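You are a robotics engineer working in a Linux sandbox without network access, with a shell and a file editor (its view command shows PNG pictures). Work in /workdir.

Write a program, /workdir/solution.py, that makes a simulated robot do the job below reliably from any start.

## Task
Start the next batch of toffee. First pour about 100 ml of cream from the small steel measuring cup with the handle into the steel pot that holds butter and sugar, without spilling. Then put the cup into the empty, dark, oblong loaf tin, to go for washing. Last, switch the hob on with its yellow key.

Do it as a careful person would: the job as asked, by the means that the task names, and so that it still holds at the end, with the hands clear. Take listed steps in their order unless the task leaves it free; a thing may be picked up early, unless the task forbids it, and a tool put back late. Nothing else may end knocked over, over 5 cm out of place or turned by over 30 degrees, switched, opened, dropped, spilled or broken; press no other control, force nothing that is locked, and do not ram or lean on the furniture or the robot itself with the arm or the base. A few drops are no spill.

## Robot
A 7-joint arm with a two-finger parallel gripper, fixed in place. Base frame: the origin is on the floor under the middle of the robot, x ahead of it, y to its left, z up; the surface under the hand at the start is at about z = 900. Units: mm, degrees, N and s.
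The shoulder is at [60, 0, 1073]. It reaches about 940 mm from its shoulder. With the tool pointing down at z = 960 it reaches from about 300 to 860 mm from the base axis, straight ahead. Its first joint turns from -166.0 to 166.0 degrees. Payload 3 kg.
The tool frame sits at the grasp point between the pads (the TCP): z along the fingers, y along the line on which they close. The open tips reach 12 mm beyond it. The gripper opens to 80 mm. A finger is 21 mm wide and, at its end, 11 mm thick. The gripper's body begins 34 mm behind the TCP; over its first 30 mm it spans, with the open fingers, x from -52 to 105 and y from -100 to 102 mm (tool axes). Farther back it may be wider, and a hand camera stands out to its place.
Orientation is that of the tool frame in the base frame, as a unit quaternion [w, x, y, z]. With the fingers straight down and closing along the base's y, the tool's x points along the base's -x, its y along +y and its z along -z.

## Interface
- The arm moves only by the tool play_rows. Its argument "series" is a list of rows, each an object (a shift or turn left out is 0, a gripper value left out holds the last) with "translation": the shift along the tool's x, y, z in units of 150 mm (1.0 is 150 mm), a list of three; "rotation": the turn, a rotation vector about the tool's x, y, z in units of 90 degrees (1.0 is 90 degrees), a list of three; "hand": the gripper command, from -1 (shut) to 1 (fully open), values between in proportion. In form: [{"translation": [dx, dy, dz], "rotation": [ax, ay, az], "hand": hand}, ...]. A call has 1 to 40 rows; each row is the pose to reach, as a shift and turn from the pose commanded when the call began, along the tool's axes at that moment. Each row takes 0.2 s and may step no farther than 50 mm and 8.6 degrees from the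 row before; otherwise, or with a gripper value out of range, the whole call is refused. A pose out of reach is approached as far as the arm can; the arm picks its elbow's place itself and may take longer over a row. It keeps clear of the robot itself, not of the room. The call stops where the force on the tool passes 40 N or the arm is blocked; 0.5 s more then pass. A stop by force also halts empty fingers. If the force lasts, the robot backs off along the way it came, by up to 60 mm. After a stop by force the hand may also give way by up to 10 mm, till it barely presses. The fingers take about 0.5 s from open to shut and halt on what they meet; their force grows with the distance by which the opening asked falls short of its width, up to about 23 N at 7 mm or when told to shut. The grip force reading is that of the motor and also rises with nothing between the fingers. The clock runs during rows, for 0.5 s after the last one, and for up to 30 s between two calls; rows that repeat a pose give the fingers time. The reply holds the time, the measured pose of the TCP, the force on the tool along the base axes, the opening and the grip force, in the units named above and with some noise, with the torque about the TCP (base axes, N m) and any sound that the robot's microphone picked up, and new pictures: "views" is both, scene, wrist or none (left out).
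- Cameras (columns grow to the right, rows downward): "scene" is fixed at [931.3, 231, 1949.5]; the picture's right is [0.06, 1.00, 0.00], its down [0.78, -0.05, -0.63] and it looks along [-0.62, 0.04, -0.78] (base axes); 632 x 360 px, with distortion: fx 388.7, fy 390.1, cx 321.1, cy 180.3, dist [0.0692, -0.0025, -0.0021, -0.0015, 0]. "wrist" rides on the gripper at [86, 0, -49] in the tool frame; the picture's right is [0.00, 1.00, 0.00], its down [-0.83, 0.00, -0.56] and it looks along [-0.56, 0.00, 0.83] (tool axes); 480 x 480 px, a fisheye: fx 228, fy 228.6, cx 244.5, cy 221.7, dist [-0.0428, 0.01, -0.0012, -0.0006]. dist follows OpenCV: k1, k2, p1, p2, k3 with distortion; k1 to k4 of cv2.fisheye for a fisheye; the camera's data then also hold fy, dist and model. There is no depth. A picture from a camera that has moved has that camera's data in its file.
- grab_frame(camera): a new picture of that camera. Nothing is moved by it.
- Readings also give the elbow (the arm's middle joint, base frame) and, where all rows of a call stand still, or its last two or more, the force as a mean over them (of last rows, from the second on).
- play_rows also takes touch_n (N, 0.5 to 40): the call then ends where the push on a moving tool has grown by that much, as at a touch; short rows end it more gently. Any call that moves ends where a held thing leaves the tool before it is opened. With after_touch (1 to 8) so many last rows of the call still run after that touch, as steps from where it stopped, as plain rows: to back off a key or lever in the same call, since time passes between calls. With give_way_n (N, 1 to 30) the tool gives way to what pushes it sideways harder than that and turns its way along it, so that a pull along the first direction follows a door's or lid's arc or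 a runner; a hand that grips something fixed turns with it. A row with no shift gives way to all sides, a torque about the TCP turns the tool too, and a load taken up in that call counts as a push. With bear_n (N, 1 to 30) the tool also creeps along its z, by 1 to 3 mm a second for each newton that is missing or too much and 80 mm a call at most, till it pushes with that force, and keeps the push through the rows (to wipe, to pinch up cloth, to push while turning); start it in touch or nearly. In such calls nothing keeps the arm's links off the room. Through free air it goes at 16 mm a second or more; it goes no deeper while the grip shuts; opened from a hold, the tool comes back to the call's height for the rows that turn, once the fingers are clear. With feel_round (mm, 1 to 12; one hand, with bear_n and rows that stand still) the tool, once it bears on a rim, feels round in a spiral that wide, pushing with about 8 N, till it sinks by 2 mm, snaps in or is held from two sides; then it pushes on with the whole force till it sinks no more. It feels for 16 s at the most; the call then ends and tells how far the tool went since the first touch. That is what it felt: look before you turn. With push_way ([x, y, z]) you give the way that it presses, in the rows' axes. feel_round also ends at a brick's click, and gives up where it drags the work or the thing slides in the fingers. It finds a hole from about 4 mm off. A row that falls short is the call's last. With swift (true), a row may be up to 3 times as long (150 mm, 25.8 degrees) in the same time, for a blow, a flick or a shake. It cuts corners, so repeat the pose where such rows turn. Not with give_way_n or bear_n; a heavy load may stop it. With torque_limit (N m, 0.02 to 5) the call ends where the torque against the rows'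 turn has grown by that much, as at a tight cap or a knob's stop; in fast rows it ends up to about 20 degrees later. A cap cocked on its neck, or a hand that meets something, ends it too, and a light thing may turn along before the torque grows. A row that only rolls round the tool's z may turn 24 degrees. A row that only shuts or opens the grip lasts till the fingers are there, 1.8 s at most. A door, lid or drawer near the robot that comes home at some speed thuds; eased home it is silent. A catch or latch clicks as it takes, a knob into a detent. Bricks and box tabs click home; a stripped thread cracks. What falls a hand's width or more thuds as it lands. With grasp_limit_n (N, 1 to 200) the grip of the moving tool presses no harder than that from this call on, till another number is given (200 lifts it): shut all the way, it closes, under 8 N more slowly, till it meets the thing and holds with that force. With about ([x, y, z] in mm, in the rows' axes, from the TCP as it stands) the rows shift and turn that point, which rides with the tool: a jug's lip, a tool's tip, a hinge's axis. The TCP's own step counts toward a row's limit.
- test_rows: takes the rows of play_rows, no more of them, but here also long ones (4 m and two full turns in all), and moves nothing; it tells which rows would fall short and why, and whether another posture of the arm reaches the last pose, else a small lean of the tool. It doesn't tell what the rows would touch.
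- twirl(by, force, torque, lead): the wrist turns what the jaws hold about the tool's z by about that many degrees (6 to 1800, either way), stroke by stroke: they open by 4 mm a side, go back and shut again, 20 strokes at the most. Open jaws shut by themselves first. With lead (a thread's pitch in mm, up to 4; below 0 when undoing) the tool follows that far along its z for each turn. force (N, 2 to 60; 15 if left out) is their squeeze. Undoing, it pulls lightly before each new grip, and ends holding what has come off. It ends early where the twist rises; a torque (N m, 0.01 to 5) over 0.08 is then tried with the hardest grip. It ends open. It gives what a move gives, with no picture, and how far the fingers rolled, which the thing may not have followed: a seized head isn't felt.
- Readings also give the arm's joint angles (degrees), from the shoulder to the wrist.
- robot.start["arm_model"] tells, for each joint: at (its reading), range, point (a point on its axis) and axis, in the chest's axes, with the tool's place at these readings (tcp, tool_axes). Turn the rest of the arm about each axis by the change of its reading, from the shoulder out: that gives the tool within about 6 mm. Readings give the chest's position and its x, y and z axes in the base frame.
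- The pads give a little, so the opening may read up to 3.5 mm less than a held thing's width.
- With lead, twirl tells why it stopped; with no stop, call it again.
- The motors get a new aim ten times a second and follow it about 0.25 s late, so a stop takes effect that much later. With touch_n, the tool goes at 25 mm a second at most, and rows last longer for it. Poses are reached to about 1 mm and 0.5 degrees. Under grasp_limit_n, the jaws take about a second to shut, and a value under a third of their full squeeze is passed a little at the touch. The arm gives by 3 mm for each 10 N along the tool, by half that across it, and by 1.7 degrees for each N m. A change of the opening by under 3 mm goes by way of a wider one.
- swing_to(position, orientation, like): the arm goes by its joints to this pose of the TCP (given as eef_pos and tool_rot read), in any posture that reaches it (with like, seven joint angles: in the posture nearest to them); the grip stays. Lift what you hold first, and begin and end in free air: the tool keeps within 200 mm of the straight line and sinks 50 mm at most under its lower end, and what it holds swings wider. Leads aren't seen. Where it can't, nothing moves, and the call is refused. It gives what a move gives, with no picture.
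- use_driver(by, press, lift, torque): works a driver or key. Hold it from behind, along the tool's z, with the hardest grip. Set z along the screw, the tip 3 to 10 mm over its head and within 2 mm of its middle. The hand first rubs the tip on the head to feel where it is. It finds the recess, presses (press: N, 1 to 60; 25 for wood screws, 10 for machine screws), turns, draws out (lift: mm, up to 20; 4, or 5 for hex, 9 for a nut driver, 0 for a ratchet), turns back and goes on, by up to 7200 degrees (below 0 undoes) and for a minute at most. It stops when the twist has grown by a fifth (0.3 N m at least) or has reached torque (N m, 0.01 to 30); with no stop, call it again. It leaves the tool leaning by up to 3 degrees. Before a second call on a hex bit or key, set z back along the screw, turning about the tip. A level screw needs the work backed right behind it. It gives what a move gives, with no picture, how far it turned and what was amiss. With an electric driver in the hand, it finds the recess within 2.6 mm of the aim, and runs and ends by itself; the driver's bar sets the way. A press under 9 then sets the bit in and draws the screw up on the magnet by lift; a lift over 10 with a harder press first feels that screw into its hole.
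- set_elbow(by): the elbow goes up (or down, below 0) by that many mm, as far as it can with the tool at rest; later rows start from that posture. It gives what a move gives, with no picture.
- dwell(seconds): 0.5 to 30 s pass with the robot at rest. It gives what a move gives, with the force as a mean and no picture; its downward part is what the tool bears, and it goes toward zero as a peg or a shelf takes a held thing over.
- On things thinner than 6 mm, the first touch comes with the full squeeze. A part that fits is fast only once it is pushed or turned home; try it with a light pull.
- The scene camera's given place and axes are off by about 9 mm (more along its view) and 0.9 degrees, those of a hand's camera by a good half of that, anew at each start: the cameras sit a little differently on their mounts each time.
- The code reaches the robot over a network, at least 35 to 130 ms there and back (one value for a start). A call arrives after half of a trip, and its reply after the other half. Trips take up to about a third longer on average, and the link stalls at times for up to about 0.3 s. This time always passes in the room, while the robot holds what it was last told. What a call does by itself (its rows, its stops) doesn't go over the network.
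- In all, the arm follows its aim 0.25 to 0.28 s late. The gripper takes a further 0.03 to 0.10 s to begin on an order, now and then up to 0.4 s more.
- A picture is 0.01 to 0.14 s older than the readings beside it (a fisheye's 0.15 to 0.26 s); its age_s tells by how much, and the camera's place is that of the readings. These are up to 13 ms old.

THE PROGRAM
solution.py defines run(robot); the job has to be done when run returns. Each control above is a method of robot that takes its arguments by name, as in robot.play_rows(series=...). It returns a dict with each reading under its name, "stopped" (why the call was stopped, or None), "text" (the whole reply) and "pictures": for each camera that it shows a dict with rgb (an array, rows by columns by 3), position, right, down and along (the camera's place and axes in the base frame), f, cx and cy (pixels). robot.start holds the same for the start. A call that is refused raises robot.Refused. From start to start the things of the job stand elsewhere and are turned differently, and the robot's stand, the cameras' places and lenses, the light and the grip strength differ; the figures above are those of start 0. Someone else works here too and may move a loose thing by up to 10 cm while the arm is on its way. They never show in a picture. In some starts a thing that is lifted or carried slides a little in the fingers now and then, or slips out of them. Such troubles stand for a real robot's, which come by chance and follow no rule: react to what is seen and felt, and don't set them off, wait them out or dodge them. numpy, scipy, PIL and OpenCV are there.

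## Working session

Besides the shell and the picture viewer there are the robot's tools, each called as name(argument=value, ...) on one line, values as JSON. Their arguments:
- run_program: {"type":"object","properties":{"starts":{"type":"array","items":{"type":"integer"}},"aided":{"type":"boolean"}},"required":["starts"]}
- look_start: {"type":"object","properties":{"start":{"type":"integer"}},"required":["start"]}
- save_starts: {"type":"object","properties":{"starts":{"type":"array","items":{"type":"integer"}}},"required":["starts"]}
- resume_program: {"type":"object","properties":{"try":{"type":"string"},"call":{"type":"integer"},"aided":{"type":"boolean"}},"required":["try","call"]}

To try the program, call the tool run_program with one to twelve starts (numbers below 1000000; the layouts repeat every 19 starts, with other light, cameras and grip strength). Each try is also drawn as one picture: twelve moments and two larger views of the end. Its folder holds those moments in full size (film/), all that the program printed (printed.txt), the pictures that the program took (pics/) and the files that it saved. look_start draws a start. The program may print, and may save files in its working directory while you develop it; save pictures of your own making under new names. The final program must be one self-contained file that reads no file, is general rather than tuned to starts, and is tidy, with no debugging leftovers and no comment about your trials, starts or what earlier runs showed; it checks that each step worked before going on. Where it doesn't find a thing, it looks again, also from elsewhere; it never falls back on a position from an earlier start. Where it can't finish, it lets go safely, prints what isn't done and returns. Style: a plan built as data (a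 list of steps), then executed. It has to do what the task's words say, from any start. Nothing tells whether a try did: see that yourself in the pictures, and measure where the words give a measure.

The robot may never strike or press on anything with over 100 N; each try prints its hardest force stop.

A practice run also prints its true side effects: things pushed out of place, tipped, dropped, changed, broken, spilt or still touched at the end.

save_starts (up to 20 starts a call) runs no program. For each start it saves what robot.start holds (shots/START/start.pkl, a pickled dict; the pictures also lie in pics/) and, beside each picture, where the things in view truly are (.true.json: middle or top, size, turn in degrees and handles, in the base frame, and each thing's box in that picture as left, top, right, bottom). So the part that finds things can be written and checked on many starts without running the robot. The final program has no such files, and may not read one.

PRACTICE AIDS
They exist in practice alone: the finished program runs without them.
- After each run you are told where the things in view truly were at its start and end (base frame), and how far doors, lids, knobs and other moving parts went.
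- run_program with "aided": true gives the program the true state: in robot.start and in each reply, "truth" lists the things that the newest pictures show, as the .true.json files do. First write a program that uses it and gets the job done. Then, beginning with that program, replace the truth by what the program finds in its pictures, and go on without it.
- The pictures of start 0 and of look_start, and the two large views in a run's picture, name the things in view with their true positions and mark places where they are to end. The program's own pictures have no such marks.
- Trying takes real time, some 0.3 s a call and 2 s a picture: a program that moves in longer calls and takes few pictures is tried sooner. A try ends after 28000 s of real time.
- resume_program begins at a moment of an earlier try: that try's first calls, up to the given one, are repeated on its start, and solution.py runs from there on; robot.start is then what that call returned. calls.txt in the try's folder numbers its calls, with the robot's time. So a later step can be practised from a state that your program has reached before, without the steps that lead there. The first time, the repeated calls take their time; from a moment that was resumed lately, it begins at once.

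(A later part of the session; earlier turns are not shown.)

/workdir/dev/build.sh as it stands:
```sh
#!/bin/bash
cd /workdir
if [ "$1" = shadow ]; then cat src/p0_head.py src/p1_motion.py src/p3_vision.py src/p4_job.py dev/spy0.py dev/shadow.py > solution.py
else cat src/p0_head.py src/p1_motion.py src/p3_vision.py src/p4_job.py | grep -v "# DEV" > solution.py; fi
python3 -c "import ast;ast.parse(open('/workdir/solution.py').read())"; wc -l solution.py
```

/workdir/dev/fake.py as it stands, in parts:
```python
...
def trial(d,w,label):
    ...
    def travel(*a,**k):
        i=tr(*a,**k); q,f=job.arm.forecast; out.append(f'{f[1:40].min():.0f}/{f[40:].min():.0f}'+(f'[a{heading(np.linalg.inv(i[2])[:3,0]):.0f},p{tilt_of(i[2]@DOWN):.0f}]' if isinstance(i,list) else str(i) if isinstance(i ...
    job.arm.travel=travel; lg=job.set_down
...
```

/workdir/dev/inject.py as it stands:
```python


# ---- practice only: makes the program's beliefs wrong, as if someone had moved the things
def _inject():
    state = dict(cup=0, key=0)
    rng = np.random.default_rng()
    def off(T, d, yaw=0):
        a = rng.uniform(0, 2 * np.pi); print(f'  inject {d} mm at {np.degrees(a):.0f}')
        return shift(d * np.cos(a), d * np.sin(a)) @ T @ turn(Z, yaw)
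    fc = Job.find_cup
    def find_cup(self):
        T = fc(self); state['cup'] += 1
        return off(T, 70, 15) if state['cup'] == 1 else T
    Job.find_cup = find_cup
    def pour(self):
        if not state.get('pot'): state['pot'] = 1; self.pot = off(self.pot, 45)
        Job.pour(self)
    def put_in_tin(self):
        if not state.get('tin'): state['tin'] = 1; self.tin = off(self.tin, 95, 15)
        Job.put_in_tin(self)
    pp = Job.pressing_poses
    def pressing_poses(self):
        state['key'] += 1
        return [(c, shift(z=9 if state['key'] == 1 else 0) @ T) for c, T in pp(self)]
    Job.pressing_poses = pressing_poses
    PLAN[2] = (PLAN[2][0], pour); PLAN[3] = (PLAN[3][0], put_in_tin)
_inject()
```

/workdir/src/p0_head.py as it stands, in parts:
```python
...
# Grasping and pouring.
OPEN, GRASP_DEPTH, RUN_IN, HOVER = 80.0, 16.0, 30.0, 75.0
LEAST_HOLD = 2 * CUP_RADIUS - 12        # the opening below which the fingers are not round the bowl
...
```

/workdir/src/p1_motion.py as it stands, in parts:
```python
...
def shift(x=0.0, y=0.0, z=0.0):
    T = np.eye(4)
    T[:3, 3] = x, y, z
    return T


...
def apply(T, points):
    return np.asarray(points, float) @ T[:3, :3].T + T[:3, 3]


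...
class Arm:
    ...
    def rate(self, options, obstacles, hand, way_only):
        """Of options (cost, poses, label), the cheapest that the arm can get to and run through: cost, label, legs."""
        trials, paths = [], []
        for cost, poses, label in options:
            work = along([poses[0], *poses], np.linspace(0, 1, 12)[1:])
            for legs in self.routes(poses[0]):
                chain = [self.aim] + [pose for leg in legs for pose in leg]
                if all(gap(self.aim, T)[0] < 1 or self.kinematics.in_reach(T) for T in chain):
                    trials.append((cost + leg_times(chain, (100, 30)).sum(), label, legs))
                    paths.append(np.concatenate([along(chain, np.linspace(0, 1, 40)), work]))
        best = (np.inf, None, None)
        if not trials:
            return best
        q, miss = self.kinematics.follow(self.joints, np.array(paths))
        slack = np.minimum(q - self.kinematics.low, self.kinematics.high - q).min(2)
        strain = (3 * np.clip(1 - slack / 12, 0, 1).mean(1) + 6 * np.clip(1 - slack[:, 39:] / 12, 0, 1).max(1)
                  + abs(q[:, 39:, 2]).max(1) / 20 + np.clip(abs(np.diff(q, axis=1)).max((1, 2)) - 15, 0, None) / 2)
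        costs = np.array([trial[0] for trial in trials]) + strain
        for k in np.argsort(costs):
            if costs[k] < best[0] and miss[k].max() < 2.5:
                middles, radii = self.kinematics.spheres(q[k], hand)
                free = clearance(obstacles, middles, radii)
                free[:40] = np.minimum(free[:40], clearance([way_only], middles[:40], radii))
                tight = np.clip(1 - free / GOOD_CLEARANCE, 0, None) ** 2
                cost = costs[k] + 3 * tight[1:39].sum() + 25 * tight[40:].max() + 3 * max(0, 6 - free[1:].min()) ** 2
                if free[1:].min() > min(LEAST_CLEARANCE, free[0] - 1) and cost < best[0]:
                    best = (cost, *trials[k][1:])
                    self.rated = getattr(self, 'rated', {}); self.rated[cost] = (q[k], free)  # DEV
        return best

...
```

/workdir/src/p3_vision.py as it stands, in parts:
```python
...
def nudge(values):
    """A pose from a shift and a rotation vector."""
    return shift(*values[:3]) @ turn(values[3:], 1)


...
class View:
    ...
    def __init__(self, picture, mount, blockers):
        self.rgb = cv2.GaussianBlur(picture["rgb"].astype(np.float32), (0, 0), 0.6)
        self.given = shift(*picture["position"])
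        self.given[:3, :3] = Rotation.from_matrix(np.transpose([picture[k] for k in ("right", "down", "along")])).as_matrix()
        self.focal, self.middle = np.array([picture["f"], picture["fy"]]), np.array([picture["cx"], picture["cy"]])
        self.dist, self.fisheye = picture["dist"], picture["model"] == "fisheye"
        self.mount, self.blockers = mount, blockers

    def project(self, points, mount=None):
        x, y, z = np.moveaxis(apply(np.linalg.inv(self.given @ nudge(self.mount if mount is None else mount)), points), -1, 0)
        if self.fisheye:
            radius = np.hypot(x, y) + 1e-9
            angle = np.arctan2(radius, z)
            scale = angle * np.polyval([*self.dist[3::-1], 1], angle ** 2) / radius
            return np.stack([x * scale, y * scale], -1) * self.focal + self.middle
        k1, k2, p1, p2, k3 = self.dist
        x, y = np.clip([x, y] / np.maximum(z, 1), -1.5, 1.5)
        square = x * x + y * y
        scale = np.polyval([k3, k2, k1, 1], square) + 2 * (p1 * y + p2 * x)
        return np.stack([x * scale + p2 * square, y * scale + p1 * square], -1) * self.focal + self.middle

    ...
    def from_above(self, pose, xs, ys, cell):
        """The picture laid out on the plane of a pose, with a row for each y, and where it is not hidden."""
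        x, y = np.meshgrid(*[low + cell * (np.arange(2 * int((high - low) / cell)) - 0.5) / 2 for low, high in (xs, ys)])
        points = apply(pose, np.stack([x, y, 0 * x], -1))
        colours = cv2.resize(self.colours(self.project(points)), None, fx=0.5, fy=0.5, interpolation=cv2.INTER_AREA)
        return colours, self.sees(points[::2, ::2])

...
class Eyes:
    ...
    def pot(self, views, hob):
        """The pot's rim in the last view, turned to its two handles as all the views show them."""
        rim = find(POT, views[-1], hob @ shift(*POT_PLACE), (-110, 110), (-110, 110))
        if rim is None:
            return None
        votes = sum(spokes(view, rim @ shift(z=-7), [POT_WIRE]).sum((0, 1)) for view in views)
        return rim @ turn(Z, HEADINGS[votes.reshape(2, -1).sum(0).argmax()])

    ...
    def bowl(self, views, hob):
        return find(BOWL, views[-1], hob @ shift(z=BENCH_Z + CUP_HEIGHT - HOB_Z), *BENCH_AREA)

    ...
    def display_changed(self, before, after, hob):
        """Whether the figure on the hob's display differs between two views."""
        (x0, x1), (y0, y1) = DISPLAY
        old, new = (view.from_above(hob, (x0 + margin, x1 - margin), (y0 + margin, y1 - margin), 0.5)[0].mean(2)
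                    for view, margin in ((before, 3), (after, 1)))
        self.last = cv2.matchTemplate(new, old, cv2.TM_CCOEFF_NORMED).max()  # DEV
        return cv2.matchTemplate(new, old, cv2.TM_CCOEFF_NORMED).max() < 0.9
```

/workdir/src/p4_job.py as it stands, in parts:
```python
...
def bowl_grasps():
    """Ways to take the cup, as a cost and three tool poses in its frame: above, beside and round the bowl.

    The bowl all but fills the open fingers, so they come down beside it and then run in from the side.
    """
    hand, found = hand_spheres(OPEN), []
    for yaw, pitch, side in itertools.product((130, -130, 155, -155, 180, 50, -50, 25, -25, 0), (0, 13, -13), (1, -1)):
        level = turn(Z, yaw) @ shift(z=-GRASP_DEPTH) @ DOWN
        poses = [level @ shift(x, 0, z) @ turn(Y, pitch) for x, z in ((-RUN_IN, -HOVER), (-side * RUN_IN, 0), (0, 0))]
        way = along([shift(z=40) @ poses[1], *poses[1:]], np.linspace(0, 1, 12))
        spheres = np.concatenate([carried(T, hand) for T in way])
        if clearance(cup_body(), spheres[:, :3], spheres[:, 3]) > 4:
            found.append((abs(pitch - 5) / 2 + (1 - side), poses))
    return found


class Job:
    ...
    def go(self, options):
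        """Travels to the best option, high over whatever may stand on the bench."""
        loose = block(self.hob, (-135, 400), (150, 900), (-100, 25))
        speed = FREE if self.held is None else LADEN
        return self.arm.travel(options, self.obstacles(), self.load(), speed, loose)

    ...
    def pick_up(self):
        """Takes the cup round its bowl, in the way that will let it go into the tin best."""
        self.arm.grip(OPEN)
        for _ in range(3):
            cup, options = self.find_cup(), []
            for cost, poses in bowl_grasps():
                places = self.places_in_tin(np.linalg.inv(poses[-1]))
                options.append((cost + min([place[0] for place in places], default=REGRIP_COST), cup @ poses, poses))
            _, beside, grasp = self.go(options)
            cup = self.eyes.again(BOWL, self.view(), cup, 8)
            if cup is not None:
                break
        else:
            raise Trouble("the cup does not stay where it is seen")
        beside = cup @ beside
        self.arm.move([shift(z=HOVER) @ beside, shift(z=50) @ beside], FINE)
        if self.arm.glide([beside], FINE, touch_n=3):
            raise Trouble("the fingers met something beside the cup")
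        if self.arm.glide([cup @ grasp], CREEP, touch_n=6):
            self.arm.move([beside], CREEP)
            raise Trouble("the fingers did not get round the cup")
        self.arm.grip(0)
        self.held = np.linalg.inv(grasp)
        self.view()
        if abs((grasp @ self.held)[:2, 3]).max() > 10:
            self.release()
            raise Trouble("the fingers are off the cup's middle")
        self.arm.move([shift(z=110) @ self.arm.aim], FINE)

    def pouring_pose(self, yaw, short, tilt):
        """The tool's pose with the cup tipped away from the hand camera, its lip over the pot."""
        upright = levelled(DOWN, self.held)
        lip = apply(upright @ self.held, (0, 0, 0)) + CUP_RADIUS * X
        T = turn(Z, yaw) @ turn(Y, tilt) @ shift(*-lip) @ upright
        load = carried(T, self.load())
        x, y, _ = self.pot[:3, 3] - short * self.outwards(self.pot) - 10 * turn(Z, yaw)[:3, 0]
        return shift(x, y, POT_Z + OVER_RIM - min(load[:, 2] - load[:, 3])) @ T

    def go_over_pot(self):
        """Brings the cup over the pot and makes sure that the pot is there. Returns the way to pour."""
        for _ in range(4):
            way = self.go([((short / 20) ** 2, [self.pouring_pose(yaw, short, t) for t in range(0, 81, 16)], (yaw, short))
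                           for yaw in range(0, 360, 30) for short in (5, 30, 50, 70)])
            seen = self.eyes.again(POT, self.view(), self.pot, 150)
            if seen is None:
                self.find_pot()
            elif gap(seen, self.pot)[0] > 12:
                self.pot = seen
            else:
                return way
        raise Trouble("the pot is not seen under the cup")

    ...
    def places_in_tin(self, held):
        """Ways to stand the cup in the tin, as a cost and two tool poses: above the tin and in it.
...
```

```bash
cd /workdir/dev; export OMP_NUM_THREADS=1 OPENBLAS_NUM_THREADS=1; (timeout 560 python3 mix.py 0 28 > /tmp/a.txt 2>&1 & timeout 560 python3 mix.py 28 56 > /tmp/b.txt 2>&1; wait); cat /tmp/a.txt /tmp/b.txt | sed 's/ |[^|]*|/ /' | sed 's/| [0-9]*\/[0-9]* 23\/23.* t[0-9]* / /' | cut -c1-250
```

```text
0 L16 c(34,209,45,538) t(185,651,-138,865)  59/59 9/7[a50,p0] | 20/20(120, 30) | 19/8 lean10,drop7 55/161  path1590 cpu24
1 L8 c(209,245,-18,703) t(64,604,-62,680)  31/31 9/23[a-51,p13] | -5/20(180, 70) | 31/10 lean5,drop7 58/162  path1545 cpu32
2 L15 c(-87,287,-123,414) t(148,547,156,723)  120/178 9/24[a-50,p0] | 20/20(120, 30) | 24/8 lean0,drop0 51/94  path1621 cpu26
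3 L15 c(-52,431,41,492) t(91,624,155,714)  120/200 9/24[a130,p0] | 20/20(120, 30) | 24/8 lean0,drop-0 51/158  path1833 cpu23
4 L13 c(-47,475,-164,516) t(262,615,155,855)  120/210 9/24[a50,p0] | 20/20(120, 30) | 20/5 lean10,drop0 55/114  path1770 cpu22
5 L12 c(-90,215,0,411) t(179,564,157,558)  120/173 9/24[a130,p0] | 17/19(240, 50) | 17/8 lean0,drop0 51/131  path1529 cpu23
6 L8 c(8,316,135,512) t(291,648,-117,896)  120/146 9/24[a-50,p0] | 20/20(120, 30) | 19/8 lean20,drop7 64/113  path1584 cpu18
7 L17 c(65,347,-30,652) t(171,623,179,877)  120/149 9/24[a50,p0] | 20/20(120, 30) | 19/8 lean15,drop7 64/92  path1612 cpu23
8 L13 c(221,300,-76,720) t(251,597,158,838)  80/80 9/23[a-51,p13] | 20/20(300, 50) | 20/11 lean5,drop14 62/116  path1387 cpu26
9 L8 c(-10,390,-80,514) t(200,707,-50,850)  120/210 9/24[a50,p0] | 20/20(120, 30) | 20/7 lean15,drop7 59/119  path1752 cpu27
10 L14 c(173,334,-16,677) t(236,586,-153,819)  67/67 9/24[a-130,p0] | 20/19(120, 30) | 20/8 lean0,drop0 51/87  path1673 cpu26
11 L2 c(60,389,10,552) t(10,710,25,709)  120/167 9/24[a-50,p0] | 20/20(120, 30) | 24/8 lean0,drop0 51/159  path1816 cpu22
12 L11 c(-20,331,163,522) t(117,710,93,853)  120/170 9/24[a-50,p0] | 20/20(120, 30) | 20/5 lean10,drop0 58/160  path1645 cpu19
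13 L17 c(-104,487,-5,576) t(56,686,30,828)  120/187 9/24[a-130,p0] | 20/19(120, 30) | 20/10 lean5,drop7 57/159  path1854 cpu15
14 L2 c(14,421,-50,525) t(175,630,-86,774)  120/195 9/24[a-50,p0] | 20/20(330, 30) | 20/8 lean5,drop0 53/145  path1605 cpu15
15 L17 c(154,314,-148,726) t(43,683,93,817)  83/83 9/24[a-50,p0] | 16/18(300, 30) | 20/7 lean5,drop0 56/159  path1560 cpu15
16 L10 c(22,442,149,379) t(188,637,28,632)  120/184 9/24[a50,p0] | 20/20(270, 30) | 22/8 lean0,drop0 51/147  path1699 cpu20
17 L14 c(-52,376,133,470) t(32,596,154,649)  120/198 9/24[a50,p0] | 20/20(120, 30) | 24/8 lean0,drop0 51/158  path1744 cpu20
18 L16 c(85,350,44,626) t(65,670,-33,787)  120/143 9/24[a-130,p0] | 20/19(120, 30) | 20/7 lean5,drop0 52/158  path1651 cpu20
19 L11 c(201,286,22,716) t(64,666,-79,784)  39/39 9/19[a-50,p0] | 6/20(330, 30) | 20/8 lean5,drop-0 53/158  path1592 cpu19
20 L16 c(47,238,-172,556) t(97,530,36,723)  69/69 9/23[a51,p13] | 20/20(120, 30) | 31/9 lean0,drop7 57/162  path1480 cpu21
21 L5 c(95,424,32,643) t(171,721,152,867)  120/132 9/24[a-130,p0] | 20/19(120, 30) | 19/7 lean15,drop7 64/169  path1797 cpu20
22 L14 c(-39,228,-125,455) t(114,722,-53,791)  120/125 9/24[a-130,p0] | 20/19(120, 30) | 20/9 lean5,drop7 58/158  path1614 cpu25
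23 L0 c(107,241,41,557) t(179,694,73,817)  53/53 9/20[a50,p0] | 20/20(330, 30) | 20/8 lean0,drop0 51/159  path1323 cpu17
24 L7 c(29,381,-178,549) t(149,635,-45,768)  120/192 9/24[a50,p0] | 20/20(120, 30) | 20/8 lean0,drop0 51/158  path1638 cpu20
28 L12 c(209,368,-77,603) t(70,687,-66,481)  96/96 9/19[a51,p13] | 19/19(90, 30) | 17/9 lean0,drop7 57/163  path1718 cpu31
29 L17 c(-45,214,-177,509) t(115,557,-34,793)  112/112 9/7[a-50,p0] | 20/20(120, 30) | 20/8 lean0,drop-0 51/158  path1501 cpu20
30 L2 c(37,229,-147,486) t(222,697,118,853)  71/71 9/23[a51,p13] | 20/20(120, 30) | 20/9 lean10,drop14 64/93  path1573 cpu20
31 L10 c(-47,508,109,378) t(158,722,-106,672)  120/210 9/24[a50,p0] | 20/20(270, 30) | 22/6 lean0,drop-0 51/142  path1767 cpu30
32 L16 c(196,329,-162,723) t(98,547,15,733)  42/42 9/23[a51,p13] | 20/20(330, 30) | 38/10 lean0,drop14 63/138  path1393 cpu38
33 L16 c(74,264,-174,588) t(41,525,41,675)  76/76 9/24[a50,p0] | 20/20(120, 30) | 24/8 lean0,drop-0 51/158  path1532 cpu20
34 L1 c(183,276,-126,736) t(122,681,-43,842)  52/52 9/24[a50,p0] | 15/17(300, 30) | 20/7 lean15,drop7 61/177  path1451 cpu20
35 L1 c(-71,414,58,534) t(97,585,-52,767)  120/210 9/24[a50,p0] | 20/20(120, 30) | 20/8 lean0,drop0 51/158  path1651 cpu31
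36 L7 c(26,482,145,585) t(189,622,-167,795)  120/161 9/15[a130,p0] | 20/20(120, 30) | 20/8 lean0,drop0 51/158  path1755 cpu25
37 L3 c(-84,258,39,396) t(244,662,88,852)  120/165 9/24[a-50,p0] | 20/20(90, 30) | 19/6 lean15,drop0 57/63  path1651 cpu26
38 L4 c(116,326,-171,631) t(92,600,78,730)  116/116 9/24[a-50,p0] | 20/20(120, 30) | 24/8 lean0,drop-0 51/159  path1591 cpu21
39 L18 c(73,243,110,523) t(154,681,54,790)  63/63 9/19[a129,p13] | 20/20(120, 30) | 30/10 lean10,drop7 56/158  path1668 cpu24
40 L10 c(124,497,21,493) t(191,709,171,685)  92/92 9/24[a-50,p0] | 20/20(90, 30) | 22/8 lean0,drop-0 51/163  path1984 cpu19
41 L12 c(94,307,-136,513) t(205,696,122,612)  120/123 9/24[a-50,p0] | 17/20(240, 50) | 20/8 lean0,drop0 51/161  path1523 cpu15
42 L1 c(40,470,-109,659) t(-8,720,-86,771)  120/164 9/24[a50,p0] | 20/20(120, 30) | 20/8 lean0,drop0 51/158  path1784 cpu15
43 L9 c(-13,333,1,480) t(63,715,-58,740)  120/169 9/24[a130,p0] | 20/19(270, 30) | 20/8 lean0,drop-0 51/161  path1535 cpu18
44 L12 c(-20,328,-11,401) t(14,695,59,433)  120/202 9/24[a130,p0] | 17/19(240, 50) | 17/8 lean0,drop0 51/158  path1626 cpu17
45 L17 c(69,441,-68,695) t(131,679,-73,879)  120/150 9/24[a-50,p0] | 20/20(120, 30) | 19/6 lean20,drop7 68/141  path1711 cpu14
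46 L9 c(-80,286,-136,405) t(273,533,-133,817)  120/176 9/24[a-50,p0] | 20/20(270, 30) | 20/10 lean15,drop7 35/89  path1404 cpu19
47 L1 c(166,392,156,746) t(64,665,-35,787)  69/69 9/24[a50,p0] | 15/17(300, 30) | 20/8 lean0,drop0 53/158  path1544 cpu19
48 L2 c(92,362,-110,571) t(179,696,-148,818)  120/139 9/24[a-50,p0] | 20/20(330, 30) | 20/8 lean0,drop0 51/158  path1465 cpu17
49 L0 c(91,323,-135,558) t(180,518,-81,717)  120/121 9/16[a-129,p13] | 20/20(330, 30) | 20/8 lean5,drop-0 50/57  path1338 cpu21
50 L14 c(78,327,96,583) t(291,598,118,873)  120/127 9/23[a51,p13] | 20/20(120, 30) | 20/8 lean15,drop14 67/86  path1607 cpu19
51 L7 c(-4,280,80,495) t(223,561,-70,796)  120/127 9/24[a50,p0] | 20/20(120, 30) | 20/9 lean5,drop7 39/39  path1607 cpu17
52 L18 c(84,364,2,565) t(144,718,143,807)  120/146 9/24[a-130,p0] | 20/19(120, 30) | 20/6 lean5,drop-0 52/158  path1735 cpu18
```

```bash
cd /workdir && python3 - <<'EOF'
p='src/p4_job.py'; s=open(p).read()
s=s.replace('''as a cost and three tool poses in its frame: above, beside and round the bowl.''','''as a cost and four tool poses in its frame: above, beside and round the bowl, and lifted.''')
s=s.replace("found.append((abs(pitch - 5) / 2 + (1 - side), poses))","found.append((abs(pitch - 5) / 2 + (1 - side), [*poses, shift(z=LIFT) @ poses[2]]))")
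s=s.replace("self.places_in_tin(np.linalg.inv(poses[-1]))","self.places_in_tin(np.linalg.inv(poses[2]))")
s=s.replace("_, beside, grasp = self.go(options)","_, beside, grasp, _ = self.go(options)")
s=s.replace("shift(z=110)","shift(z=LIFT)")
s=s.replace('''            way = self.go([((short / 20) ** 2, [self.pouring_pose(yaw, short, t) for t in range(0, 81, 16)], (yaw, short))
                           for yaw in range(0, 360, 30) for short in (5, 30, 50, 70)])
''','''            way = self.go([((way[1] / 20) ** 2, [self.pouring_pose(*way, tilt) for tilt in range(0, 81, 16)], way)
                           for way in itertools.product(range(0, 360, 30), (5, 30, 50, 70))])
''')
s=s.replace('''        """The tool's pose with the cup tipped away from the hand camera, its lip over the pot."""''','''        """The tool's pose with the cup tipped away from the hand camera, its lip short of the pot's middle."""''')
open(p,'w').write(s)
p='src/p0_head.py'; s=open(p).read()
s=s.replace("OPEN, GRASP_DEPTH, RUN_IN, HOVER = 80.0, 16.0, 30.0, 75.0","OPEN, GRASP_DEPTH, RUN_IN, HOVER, LIFT = 80.0, 16.0, 30.0, 75.0, 110.0")
open(p,'w').write(s)
p='src/p1_motion.py'; s=open(p).read()
s=s.replace("np.linspace(0, 1, 12)[1:])","np.linspace(0, 1, 16)[1:])")
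s="\n\n"+s
open(p,'w').write(s)
p='src/p3_vision.py'; s=open(p).read()
s=s.replace('''        self.given[:3, :3] = Rotation.from_matrix(np.transpose([picture[k] for k in ("right", "down", "along")])).as_matrix()
''','''        axes = np.transpose([picture["right"], picture["down"], picture["along"]])
        self.given[:3, :3] = Rotation.from_matrix(axes).as_matrix()
''')
s=s.replace('''        x, y, z = np.moveaxis(apply(np.linalg.inv(self.given @ nudge(self.mount if mount is None else mount)), points), -1, 0)
''','''        camera = self.given @ nudge(self.mount if mount is None else mount)
        x, y, z = np.moveaxis(apply(np.linalg.inv(camera), points), -1, 0)
''')
s=s.replace('''        x, y = np.meshgrid(*[low + cell * (np.arange(2 * int((high - low) / cell)) - 0.5) / 2 for low, high in (xs, ys)])
''','''        x, y = np.meshgrid(*[a + cell * (np.arange(2 * int((b - a) / cell)) - 0.5) / 2 for a, b in (xs, ys)])
''')
open(p,'w').write(s)
EOF
sed -i 's/i\[2\])\[:3,0\]/i[2])[:3,0]/' dev/fake.py
dev/build.sh && awk 'length>120{print FILENAME": "FNR": "length}' solution.py; python3 -m pyflakes solution.py 2>/dev/null; cd dev; export OMP_NUM_THREADS=1 OPENBLAS_NUM_THREADS=1; python3 mix.py 1 2; cd ..; dev/build.sh shadow && cat dev/inject.py >> solution.py
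```

```text
1187 solution.py
1 L8 c(209,245,-18,703) t(64,604,-62,680) | 159/159 87/87 63/65 64/145 148/167 | 31/31 9/23[a129,p13] | 20/18(120, 30) | 31/10 lean5,drop7 58/158 | 87/103 23/23 27/103 t227 path1603 cpu21
1256 solution.py
```

run_program(starts=[39,49,53,55,54,50], aided=true)

```text
start 39: the program ran to its end; ended at 446 s after 101 calls; force stops 0; side effects: none; picture: runs/019_start39/film.png
truly, at the start (base frame, mm): measuring cup middle [302.0, 477.0, 926.0], turned 43.0 degrees; steel pot middle [691.0, 396.0, 1040.0], turned -83.0 degrees; loaf tin middle [269.0, 838.0, 935.0], turned -68.0 degrees; hob power key middle [636.0, 194.0, 964.0], slid to -0.0 (shut 0.0, open 2.0)
truly, at the end (base frame, mm): measuring cup middle [267.0, 831.0, 930.0], turned 127.0 degrees; steel pot middle [691.0, 396.0, 1040.0], turned -83.0 degrees; loaf tin middle [269.0, 838.0, 935.0], turned -68.0 degrees; hob power key middle [636.0, 194.0, 964.0], slid to -0.0 (shut 0.0, open 2.0); hob minus key middle [575.0, 255.0, 964.0], slid to -0.0 (shut 0.0, open 2.0); hob plus key middle [602.0, 228.0, 964.0], slid to -0.0 (shut 0.0, open 2.0); butter piece middle [616.0, 388.0, 1066.0], turned -135.0 degrees; butter piece middle [685.0, 407.0, 1058.0], turned -121.0 degrees; butter piece middle [732.0, 371.0, 1063.0], turned -117.0 degrees; induction hob middle [666.0, 371.0, 932.0], turned -45.0 degrees; bench scale power key middle [749.0, 99.0, 939.0], slid to -0.0 (shut 0.0, open 2.0); bench scale middle [870.0, 123.0, 939.0], turned -45.0 degrees
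truly, parts that move: hob power key slides from 0 (shut) to 2 (open) mm: -0 at the start, -0 to 1.5 on the way, -0 at the end; hob minus key slides from 0 (shut) to 2 (open) mm: -0 at the start, -0 to -0 on the way, -0 at the end; hob plus key slides from 0 (shut) to 2 (open) mm: -0 at the start, -0 to -0 on the way, -0 at the end; bench scale power key slides from 0 (shut) to 2 (open) mm: -0 at the start, -0 to -0 on the way, -0 at the end; bench scale tare key slides from 0 (shut) to 2 (open) mm: -0 at the start, -0 to -0 on the way, -0 at the end; calculator clear key slides from 0 (shut) to 2 (open) mm: -0 at the start, -0 to -0 on the way, -0 at the end; calculator one key slides from 0 (shut) to 2 (open) mm: -0 at the start, -0 to -0 on the way, -0 at the end; cloth drawer slides from 0 (shut) to 400 (open) mm: 0 at the start, 0 to 0 on the way, 0 at the end
  inject 70 mm at 278
  inject 45 mm at 296
poured about 99 ml of the 126 ml in the cup
cal (-1.1,0.3,-0) pot 1.73(-1.4,0.7,-2) tin 1.76(0.3,-0.6,0) cup (0.4,-0.0,-0) tin 0.84 B 1.98None cup (0.2,0.4,-0) tin 1.32(3.6,-0.5,0) B 1.97(-0.9,0.3,-0) [0.39 1,-1 1/0] [0.50 2,-1 0/1] P 0.63None [0.58 0,0 1/1] pot 1.63(0.6,-2.7,-0) [0.47 2,-1 1/1] P 1.06(1.4,-0.3,-0) [0.47 1,-1 53/54] [0.47 1,-1 60/61]
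  inject 95 mm at 102
cup (0.7,0.2,1) tin 1.28(-1.6,-0.9,1) B 1.80(-0.7,0.2,1) [0.52 1,-0 0/0] [0.46 2,-1 13/14] T 1.43(1.7,-1.1,0) tin 1.60(-0.7,-0.6,0) in 2.19 tilt 0 H 2.68(-0.9,0.4,-0) H 2.68(-0.8,0.3,-0) lcd 0.99 H 2.68(-0.8,0.5,-0) lcd 0.81
all steps done

start 49: the program ran to its end; ended at 395 s after 81 calls; force stops 0; side effects: none; picture: runs/019_start49/film.png
truly, at the start (base frame, mm): measuring cup middle [365.0, 639.0, 926.0], turned -114.0 degrees; steel pot middle [620.0, 396.0, 1040.0], turned -83.0 degrees; loaf tin middle [148.0, 765.0, 935.0], turned -167.0 degrees; hob power key middle [565.0, 194.0, 964.0], slid to -0.0 (shut 0.0, open 2.0); recipe sheet middle [624.0, 534.0, 1488.0]; pin magnet middle [562.0, 583.0, 1608.0], turned 36.0 degrees
truly, at the end (base frame, mm): measuring cup middle [141.0, 771.0, 930.0], turned 20.0 degrees; steel pot middle [620.0, 396.0, 1040.0], turned -83.0 degrees; loaf tin middle [149.0, 764.0, 935.0], turned -167.0 degrees; hob power key middle [565.0, 194.0, 964.0], slid to -0.0 (shut 0.0, open 2.0); hob minus key middle [505.0, 255.0, 964.0], slid to -0.0 (shut 0.0, open 2.0); hob plus key middle [531.0, 228.0, 964.0], slid to -0.0 (shut 0.0, open 2.0); butter piece middle [546.0, 388.0, 1066.0], turned -135.0 degrees; butter piece middle [613.0, 333.0, 1059.0], turned -123.0 degrees; butter piece middle [614.0, 407.0, 1058.0], turned -121.0 degrees; butter piece middle [661.0, 372.0, 1063.0], turned -117.0 degrees; induction hob middle [596.0, 372.0, 932.0], turned -45.0 degrees; butter piece middle [601.0, 456.0, 1043.0], turned -131.0 degrees; butter piece middle [663.0, 430.0, 1042.0], turned -125.0 degrees; bench scale power key middle [678.0, 100.0, 939.0], slid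 to -0.0 (shut 0.0, open 2.0); bench scale middle [799.0, 124.0, 939.0], turned -45.0 degrees
truly, parts that move: hob power key slides from 0 (shut) to 2 (open) mm: -0 at the start, -0 to 1.5 on the way, -0 at the end; hob minus key slides from 0 (shut) to 2 (open) mm: -0 at the start, -0 to -0 on the way, -0 at the end; hob plus key slides from 0 (shut) to 2 (open) mm: -0 at the start, -0 to -0 on the way, -0 at the end; spice scale power key slides from 0 (shut) to 2 (open) mm: -0 at the start, -0 to -0 on the way, -0 at the end; bench scale power key slides from 0 (shut) to 2 (open) mm: -0 at the start, -0 to -0 on the way, -0 at the end; calculator plus key slides from 0 (shut) to 2 (open) mm: -0 at the start, -0 to -0 on the way, -0 at the end; calculator equals key slides from 0 (shut) to 2 (open) mm: -0 at the start, -0 to -0 on the way, -0 at the end; calculator minus key slides from 0 (shut) to 2 (open) mm: -0 at the start, -0 to -0 on the way, -0 at the end
  inject 70 mm at 238
  inject 45 mm at 65
poured about 101 ml of the 121 ml in the cup
cal (-0.4,0.9,-0) pot 1.73(-2.5,0.2,-0) tin 1.74(0.2,0.0,-1) cup (1.6,-0.1,1) tin 1.77(0.3,-0.5,-1) B 1.77None cup (1.4,-0.1,1) tin 1.75(0.3,-0.7,-1) B 2.05(0.9,-1.6,1) [0.45 -5,0 0/0] [0.50 -4,-0 0/0] P 0.91(-0.2,0.0,-0) [0.51 -3,-0 0/0] P 1.06(-0.9,-0.3,-0) [0.52 -4,0 56/56] [0.53 -4,1 64/64]
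  inject 95 mm at 148
[0.53 -4,0 20/20] T 1.30None [0.49 -5,0 17/18] tin 1.31(1.2,-0.2,-0) [0.57 -4,0 7/7] T 1.39(-0.1,0.2,-0) tin 1.76(1.1,-0.7,-0) in 2.30 tilt 0 H 2.67(-0.3,0.8,-0) H 2.68(-0.3,0.8,-0) lcd 1.00 H 2.67(-0.4,0.9,-0) lcd 0.78
all steps done

start 53: the program ran to its end; ended at 404 s after 83 calls; force stops 0; side effects: none; picture: runs/019_start53/film.png
truly, at the start (base frame, mm): measuring cup middle [524.0, 491.0, 926.0], turned 29.0 degrees; steel pot middle [691.0, 325.0, 1040.0], turned -83.0 degrees; loaf tin middle [246.0, 631.0, 935.0], turned -86.0 degrees
truly, at the end (base frame, mm): measuring cup middle [255.0, 648.0, 930.0], turned 82.0 degrees; steel pot middle [691.0, 325.0, 1040.0], turned -83.0 degrees; loaf tin middle [246.0, 631.0, 935.0], turned -86.0 degrees; hob power key middle [636.0, 123.0, 964.0], slid to -0.0 (shut 0.0, open 2.0); hob minus key middle [575.0, 184.0, 964.0], slid to -0.0 (shut 0.0, open 2.0); hob plus key middle [602.0, 157.0, 964.0], slid to -0.0 (shut 0.0, open 2.0); butter piece middle [616.0, 317.0, 1066.0], turned -135.0 degrees; butter piece middle [685.0, 336.0, 1058.0], turned -121.0 degrees; butter piece middle [732.0, 301.0, 1063.0], turned -117.0 degrees; induction hob middle [666.0, 301.0, 932.0], turned -45.0 degrees; butter piece middle [734.0, 360.0, 1042.0], turned -125.0 degrees; bench scale power key middle [749.0, 29.0, 939.0], slid to -0.0 (shut 0.0, open 2.0)
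truly, parts that move: hob minus key slides from 0 (shut) to 2 (open) mm: -0 at the start, -0 to -0 on the way, -0 at the end; hob plus key slides from 0 (shut) to 2 (open) mm: -0 at the start, -0 to -0 on the way, -0 at the end; calculator plus key slides from 0 (shut) to 2 (open) mm: -0 at the start, -0 to -0 on the way, -0 at the end; hob power key slides from 0 (shut) to 2 (open) mm: -0 at the start, -0 to 1.5 on the way, -0 at the end; bench scale power key slides from 0 (shut) to 2 (open) mm: -0 at the start, -0 to -0 on the way, -0 at the end; bench scale tare key slides from 0 (shut) to 2 (open) mm: -0 at the start, -0 to -0 on the way, -0 at the end; calculator equals key slides from 0 (shut) to 2 (open) mm: -0 at the start, -0 to -0 on the way, -0 at the end; calculator minus key slides from 0 (shut) to 2 (open) mm: -0 at the start, -0 to -0 on the way, -0 at the end
  inject 70 mm at 8
could not pick up the cup: the arm finds no clear way
  inject 45 mm at 17
poured about 98 ml of the 122 ml in the cup
cal (0.6,0.0,-0) pot 1.73(1.1,-3.0,-4) tin 1.73(0.3,1.1,-0) cup (2.8,-0.7,-0) tin 1.41(-1.4,0.5,-0) cup (2.9,-0.7,-0) tin 1.39(-1.7,0.6,-0) B 1.95(2.8,-2.1,-0) [0.38 0,-1 0/0] [0.54 1,-0 1/1] P 1.11(-0.0,1.7,-4) [0.53 1,-0 0/0] P 1.14(0.2,2.1,-4) [0.52 1,-0 56/56] [0.45 1,0 63/63]
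  inject 95 mm at 150
[0.52 -0,0 1/1] T 1.20None [0.55 1,-0 18/18] tin 1.56(1.1,1.5,0) [0.48 -0,-0 0/0] T 1.53(-0.4,2.5,-1) tin 1.72(-0.5,1.6,-0) in 2.31 tilt 0 H 2.67(0.8,-0.3,-0) H 2.67(1.0,-0.1,-0) lcd 0.99 H 2.67(0.6,-0.2,-0) lcd 0.80
all steps done

start 55: the program ran to its end; ended at 415 s after 85 calls; force stops 0; side effects: none; picture: runs/019_start55/film.png
truly, at the start (base frame, mm): measuring cup middle [441.0, 701.0, 926.0], turned 78.0 degrees; steel pot middle [655.0, 431.0, 1040.0], turned -83.0 degrees; loaf tin middle [24.0, 769.0, 935.0], turned 20.0 degrees
truly, at the end (base frame, mm): measuring cup middle [40.0, 770.0, 930.0], turned 12.0 degrees; steel pot middle [655.0, 431.0, 1040.0], turned -83.0 degrees; loaf tin middle [24.0, 769.0, 935.0], turned 20.0 degrees; hob power key middle [601.0, 229.0, 964.0], slid to -0.0 (shut 0.0, open 2.0); hob minus key middle [540.0, 290.0, 964.0], slid to -0.0 (shut 0.0, open 2.0); hob plus key middle [567.0, 263.0, 964.0], slid to -0.0 (shut 0.0, open 2.0); butter piece middle [581.0, 423.0, 1066.0], turned -135.0 degrees; butter piece middle [650.0, 442.0, 1058.0], turned -121.0 degrees; butter piece middle [696.0, 407.0, 1063.0], turned -117.0 degrees; induction hob middle [631.0, 407.0, 932.0], turned -45.0 degrees; butter piece middle [637.0, 492.0, 1043.0], turned -131.0 degrees; butter piece middle [698.0, 466.0, 1042.0], turned -125.0 degrees; bench scale power key middle [713.0, 135.0, 939.0], slid to -0.0 (shut 0.0, open 2.0); bench scale middle [835.0, 159.0, 939.0], turned -45.0 degrees
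truly, parts that move: hob minus key slides from 0 (shut) to 2 (open) mm: -0 at the start, -0 to -0 on the way, -0 at the end; hob plus key slides from 0 (shut) to 2 (open) mm: -0 at the start, -0 to -0 on the way, -0 at the end; hob power key slides from 0 (shut) to 2 (open) mm: -0 at the start, -0 to 1.5 on the way, -0 at the end; bench scale power key slides from 0 (shut) to 2 (open) mm: -0 at the start, -0 to -0 on the way, -0 at the end; calculator zero key slides from 0 (shut) to 2 (open) mm: -0 at the start, -0 to -0 on the way, -0 at the end; calculator clear key slides from 0 (shut) to 2 (open) mm: -0 at the start, -0 to -0 on the way, -0 at the end; thermometer power key slides from 0 (shut) to 2 (open) mm: -0 at the start, -0 to -0 on the way, -0 at the end; cloth drawer slides from 0 (shut) to 400 (open) mm: 0 at the start, 0 to 0 on the way, 0 at the end
  inject 70 mm at 223
  inject 45 mm at 86
poured about 96 ml of the 126 ml in the cup
hob 1.86 cal (0.7,1.1,0) pot 1.78(-2.7,1.6,-2) tin 1.75(-0.9,0.4,1) cup (2.2,0.1,-1) tin 0.83 B 1.86None cup (2.4,-0.0,-1) tin 0.81 B 1.69(0.9,1.6,-1) [0.48 -0,0 0/0] [0.45 2,-3 4/4] P 1.08(-1.7,-2.4,-2) [0.46 5,0 5/3] P 0.99(-0.3,1.0,-2) [0.48 5,-1 53/54] [0.47 5,-1 60/61]
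  inject 95 mm at 347
[0.49 6,-0 7/7] T 0.69None [0.49 8,-0 20/19] tin 1.72(0.6,1.3,1) [0.45 11,-1 15/15] T 1.44(-0.9,2.5,1) tin 1.78(0.1,1.9,1) in 2.25 tilt 0 H 2.69(0.5,1.0,0) H 2.67(1.0,1.1,0) lcd 0.99 H 2.68(0.8,1.2,0) lcd 0.78
all steps done

start 54: the program ran to its end; ended at 447 s after 101 calls; force stops 0; side effects: none; picture: runs/019_start54/film.png
truly, at the start (base frame, mm): measuring cup middle [259.0, 426.0, 926.0], turned -65.0 degrees; steel pot middle [620.0, 396.0, 1040.0], turned -83.0 degrees; loaf tin middle [260.0, 876.0, 935.0], turned 9.0 degrees; hob power key middle [565.0, 194.0, 964.0], slid to -0.0 (shut 0.0, open 2.0)
truly, at the end (base frame, mm): measuring cup middle [254.0, 885.0, 930.0], turned 10.0 degrees; steel pot middle [620.0, 396.0, 1040.0], turned -83.0 degrees; loaf tin middle [259.0, 876.0, 935.0], turned 9.0 degrees; hob power key middle [565.0, 194.0, 964.0], slid to -0.0 (shut 0.0, open 2.0); hob minus key middle [505.0, 255.0, 964.0], slid to -0.0 (shut 0.0, open 2.0); hob plus key middle [531.0, 228.0, 964.0], slid to -0.0 (shut 0.0, open 2.0); butter piece middle [546.0, 388.0, 1066.0], turned -135.0 degrees; butter piece middle [614.0, 407.0, 1058.0], turned -121.0 degrees; butter piece middle [661.0, 371.0, 1063.0], turned -117.0 degrees; induction hob middle [596.0, 371.0, 932.0], turned -45.0 degrees; butter piece middle [663.0, 430.0, 1042.0], turned -125.0 degrees; bench scale power key middle [678.0, 99.0, 939.0], slid to -0.0 (shut 0.0, open 2.0); bench scale middle [799.0, 123.0, 939.0], turned -45.0 degrees
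truly, parts that move: hob power key slides from 0 (shut) to 2 (open) mm: -0 at the start, -0 to 1.5 on the way, -0 at the end; hob minus key slides from 0 (shut) to 2 (open) mm: -0 at the start, -0 to -0 on the way, -0 at the end; hob plus key slides from 0 (shut) to 2 (open) mm: -0 at the start, -0 to -0 on the way, -0 at the end; bench scale power key slides from 0 (shut) to 2 (open) mm: -0 at the start, -0 to -0 on the way, -0 at the end; bench scale tare key slides from 0 (shut) to 2 (open) mm: -0 at the start, -0 to -0 on the way, -0 at the end; calculator plus key slides from 0 (shut) to 2 (open) mm: -0 at the start, -0 to -0 on the way, -0 at the end; calculator equals key slides from 0 (shut) to 2 (open) mm: -0 at the start, -0 to -0 on the way, -0 at the end; calculator minus key slides from 0 (shut) to 2 (open) mm: -0 at the start, -0 to -0 on the way, -0 at the end
  inject 70 mm at 179
  inject 45 mm at 40
poured about 99 ml of the 127 ml in the cup
cal (-0.7,0.6,-0) pot 1.76(-1.2,1.1,-0) tin 1.46(-1.0,-8.4,0) cup (0.3,0.1,-0) tin 1.10 B 1.84None cup (0.4,-0.2,-0) tin 1.23 B 1.97(-0.1,-1.6,-0) [0.47 -0,0 1/0] [0.57 -0,-0 1/1] P 1.20(-1.3,-0.2,-0) [0.56 -0,-0 0/1] P 1.32(0.3,0.2,-0) [0.53 1,-1 53/53] [0.46 0,-0 60/61]
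  inject 95 mm at 30
cup (0.6,1.1,-1) tin 1.47(-2.7,-1.2,-1) B 1.61(-0.0,-0.8,-1) [0.46 -1,-1 0/0] [0.55 -0,-1 33/34] T 1.29(-2.6,-1.3,-0) tin 1.69(0.4,0.1,0) in 2.16 tilt 0 H 2.67(-0.5,0.7,-0) H 2.67(-0.5,0.7,-0) lcd 1.00 H 2.67(-0.7,0.7,-0) lcd 0.77
all steps done

start 50: the program ran to its end; ended at 393 s after 83 calls; force stops 0; side effects: none; picture: runs/019_start50/film.png
truly, at the start (base frame, mm): measuring cup middle [374.0, -248.0, 926.0], turned -13.0 degrees; steel pot middle [618.0, -509.0, 1040.0], turned -128.0 degrees; loaf tin middle [702.0, 161.0, 935.0], turned -154.0 degrees; hob power key middle [437.0, -613.0, 964.0], slid to -0.0 (shut 0.0, open 2.0); recipe sheet middle [718.0, -414.0, 1488.0]; butter piece middle [560.0, -462.0, 1066.0], turned 180.0 degrees
truly, at the end (base frame, mm): measuring cup middle [714.0, 172.0, 930.0], turned 37.0 degrees; steel pot middle [618.0, -509.0, 1040.0], turned -128.0 degrees; loaf tin middle [702.0, 161.0, 935.0], turned -154.0 degrees; hob power key middle [437.0, -613.0, 964.0], slid to -0.0 (shut 0.0, open 2.0); butter piece middle [560.0, -462.0, 1066.0], turned 180.0 degrees; hob minus key middle [437.0, -527.0, 964.0], slid to -0.0 (shut 0.0, open 2.0); hob plus key middle [437.0, -565.0, 964.0], slid to -0.0 (shut 0.0, open 2.0); butter piece middle [569.0, -549.0, 1059.0], turned -168.0 degrees; butter piece middle [622.0, -497.0, 1058.0], turned -166.0 degrees; butter piece middle [648.0, -453.0, 1043.0], turned -176.0 degrees; butter piece middle [630.0, -555.0, 1063.0], turned -162.0 degrees; induction hob middle [584.0, -509.0, 932.0], turned -90.0 degrees; muscovado sugar brick middle [618.0, -547.0, 996.0], turned 180.0 degrees; butter piece middle [673.0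, -515.0, 1042.0], turned -170.0 degrees; bench scale power key middle [449.0, -759.0, 939.0], slid to -0.0 (shut 0.0, open 2.0)
truly, parts that move: hob power key slides from 0 (shut) to 2 (open) mm: -0 at the start, -0 to 1.5 on the way, -0 at the end; hob minus key slides from 0 (shut) to 2 (open) mm: -0 at the start, -0 to -0 on the way, -0 at the end; hob plus key slides from 0 (shut) to 2 (open) mm: -0 at the start, -0 to -0 on the way, -0 at the end; bench scale power key slides from 0 (shut) to 2 (open) mm: -0 at the start, -0 to -0 on the way, -0 at the end; calculator times key slides from 0 (shut) to 2 (open) mm: -0 at the start, -0 to -0 on the way, -0 at the end; cloth drawer slides from 0 (shut) to 400 (open) mm: 0 at the start, 0 to 0 on the way, 0 at the end; thermometer power key slides from 0 (shut) to 2 (open) mm: -0 at the start, -0 to -0 on the way, -0 at the end
  inject 70 mm at 172
  inject 45 mm at 228
poured about 98 ml of the 123 ml in the cup
cal (0.4,1.2,-0) pot 1.74(-2.3,1.4,-2) tin 1.72(-0.5,0.3,-0) cup (2.2,0.9,-1) tin 1.23 B 2.02None cup (2.0,1.0,1) tin 1.25 B 1.88(1.5,2.3,1) [0.36 -1,-1 2/0] [0.49 -0,-1 2/3] P 1.52(-0.5,1.0,-2) [0.48 -0,-1 1/0] P 1.01(3.4,-0.9,-2) [0.35 -4,3 58/56] [0.41 -3,4 63/62]
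  inject 95 mm at 97
[0.37 1,-3 2/6] T 1.66None [0.42 -2,-3 11/11] tin 1.69(-0.0,-0.5,-0) [0.35 -3,-6 3/3] T 1.52(-1.2,-2.1,-0) tin 1.78(-1.8,-0.7,-0) in 2.30 tilt 0 H 2.58(0.5,1.1,-0) H 2.59(0.6,1.4,-0) lcd 0.99 H 2.58(0.4,1.3,-0) lcd 0.79
all steps done
```

```bash
cd /workdir && sed -i 's/TM_CCOEFF_NORMED).max() < 0.9$/TM_CCOEFF_NORMED).max() < 0.93/' src/p3_vision.py && dev/build.sh && grep -n "DEV\|truth\|0\.93" solution.py; cp solution.py dev/solution_v1.py
```

```text
1187 solution.py
770:        return cv2.matchTemplate(new, old, cv2.TM_CCOEFF_NORMED).max() < 0.93
```

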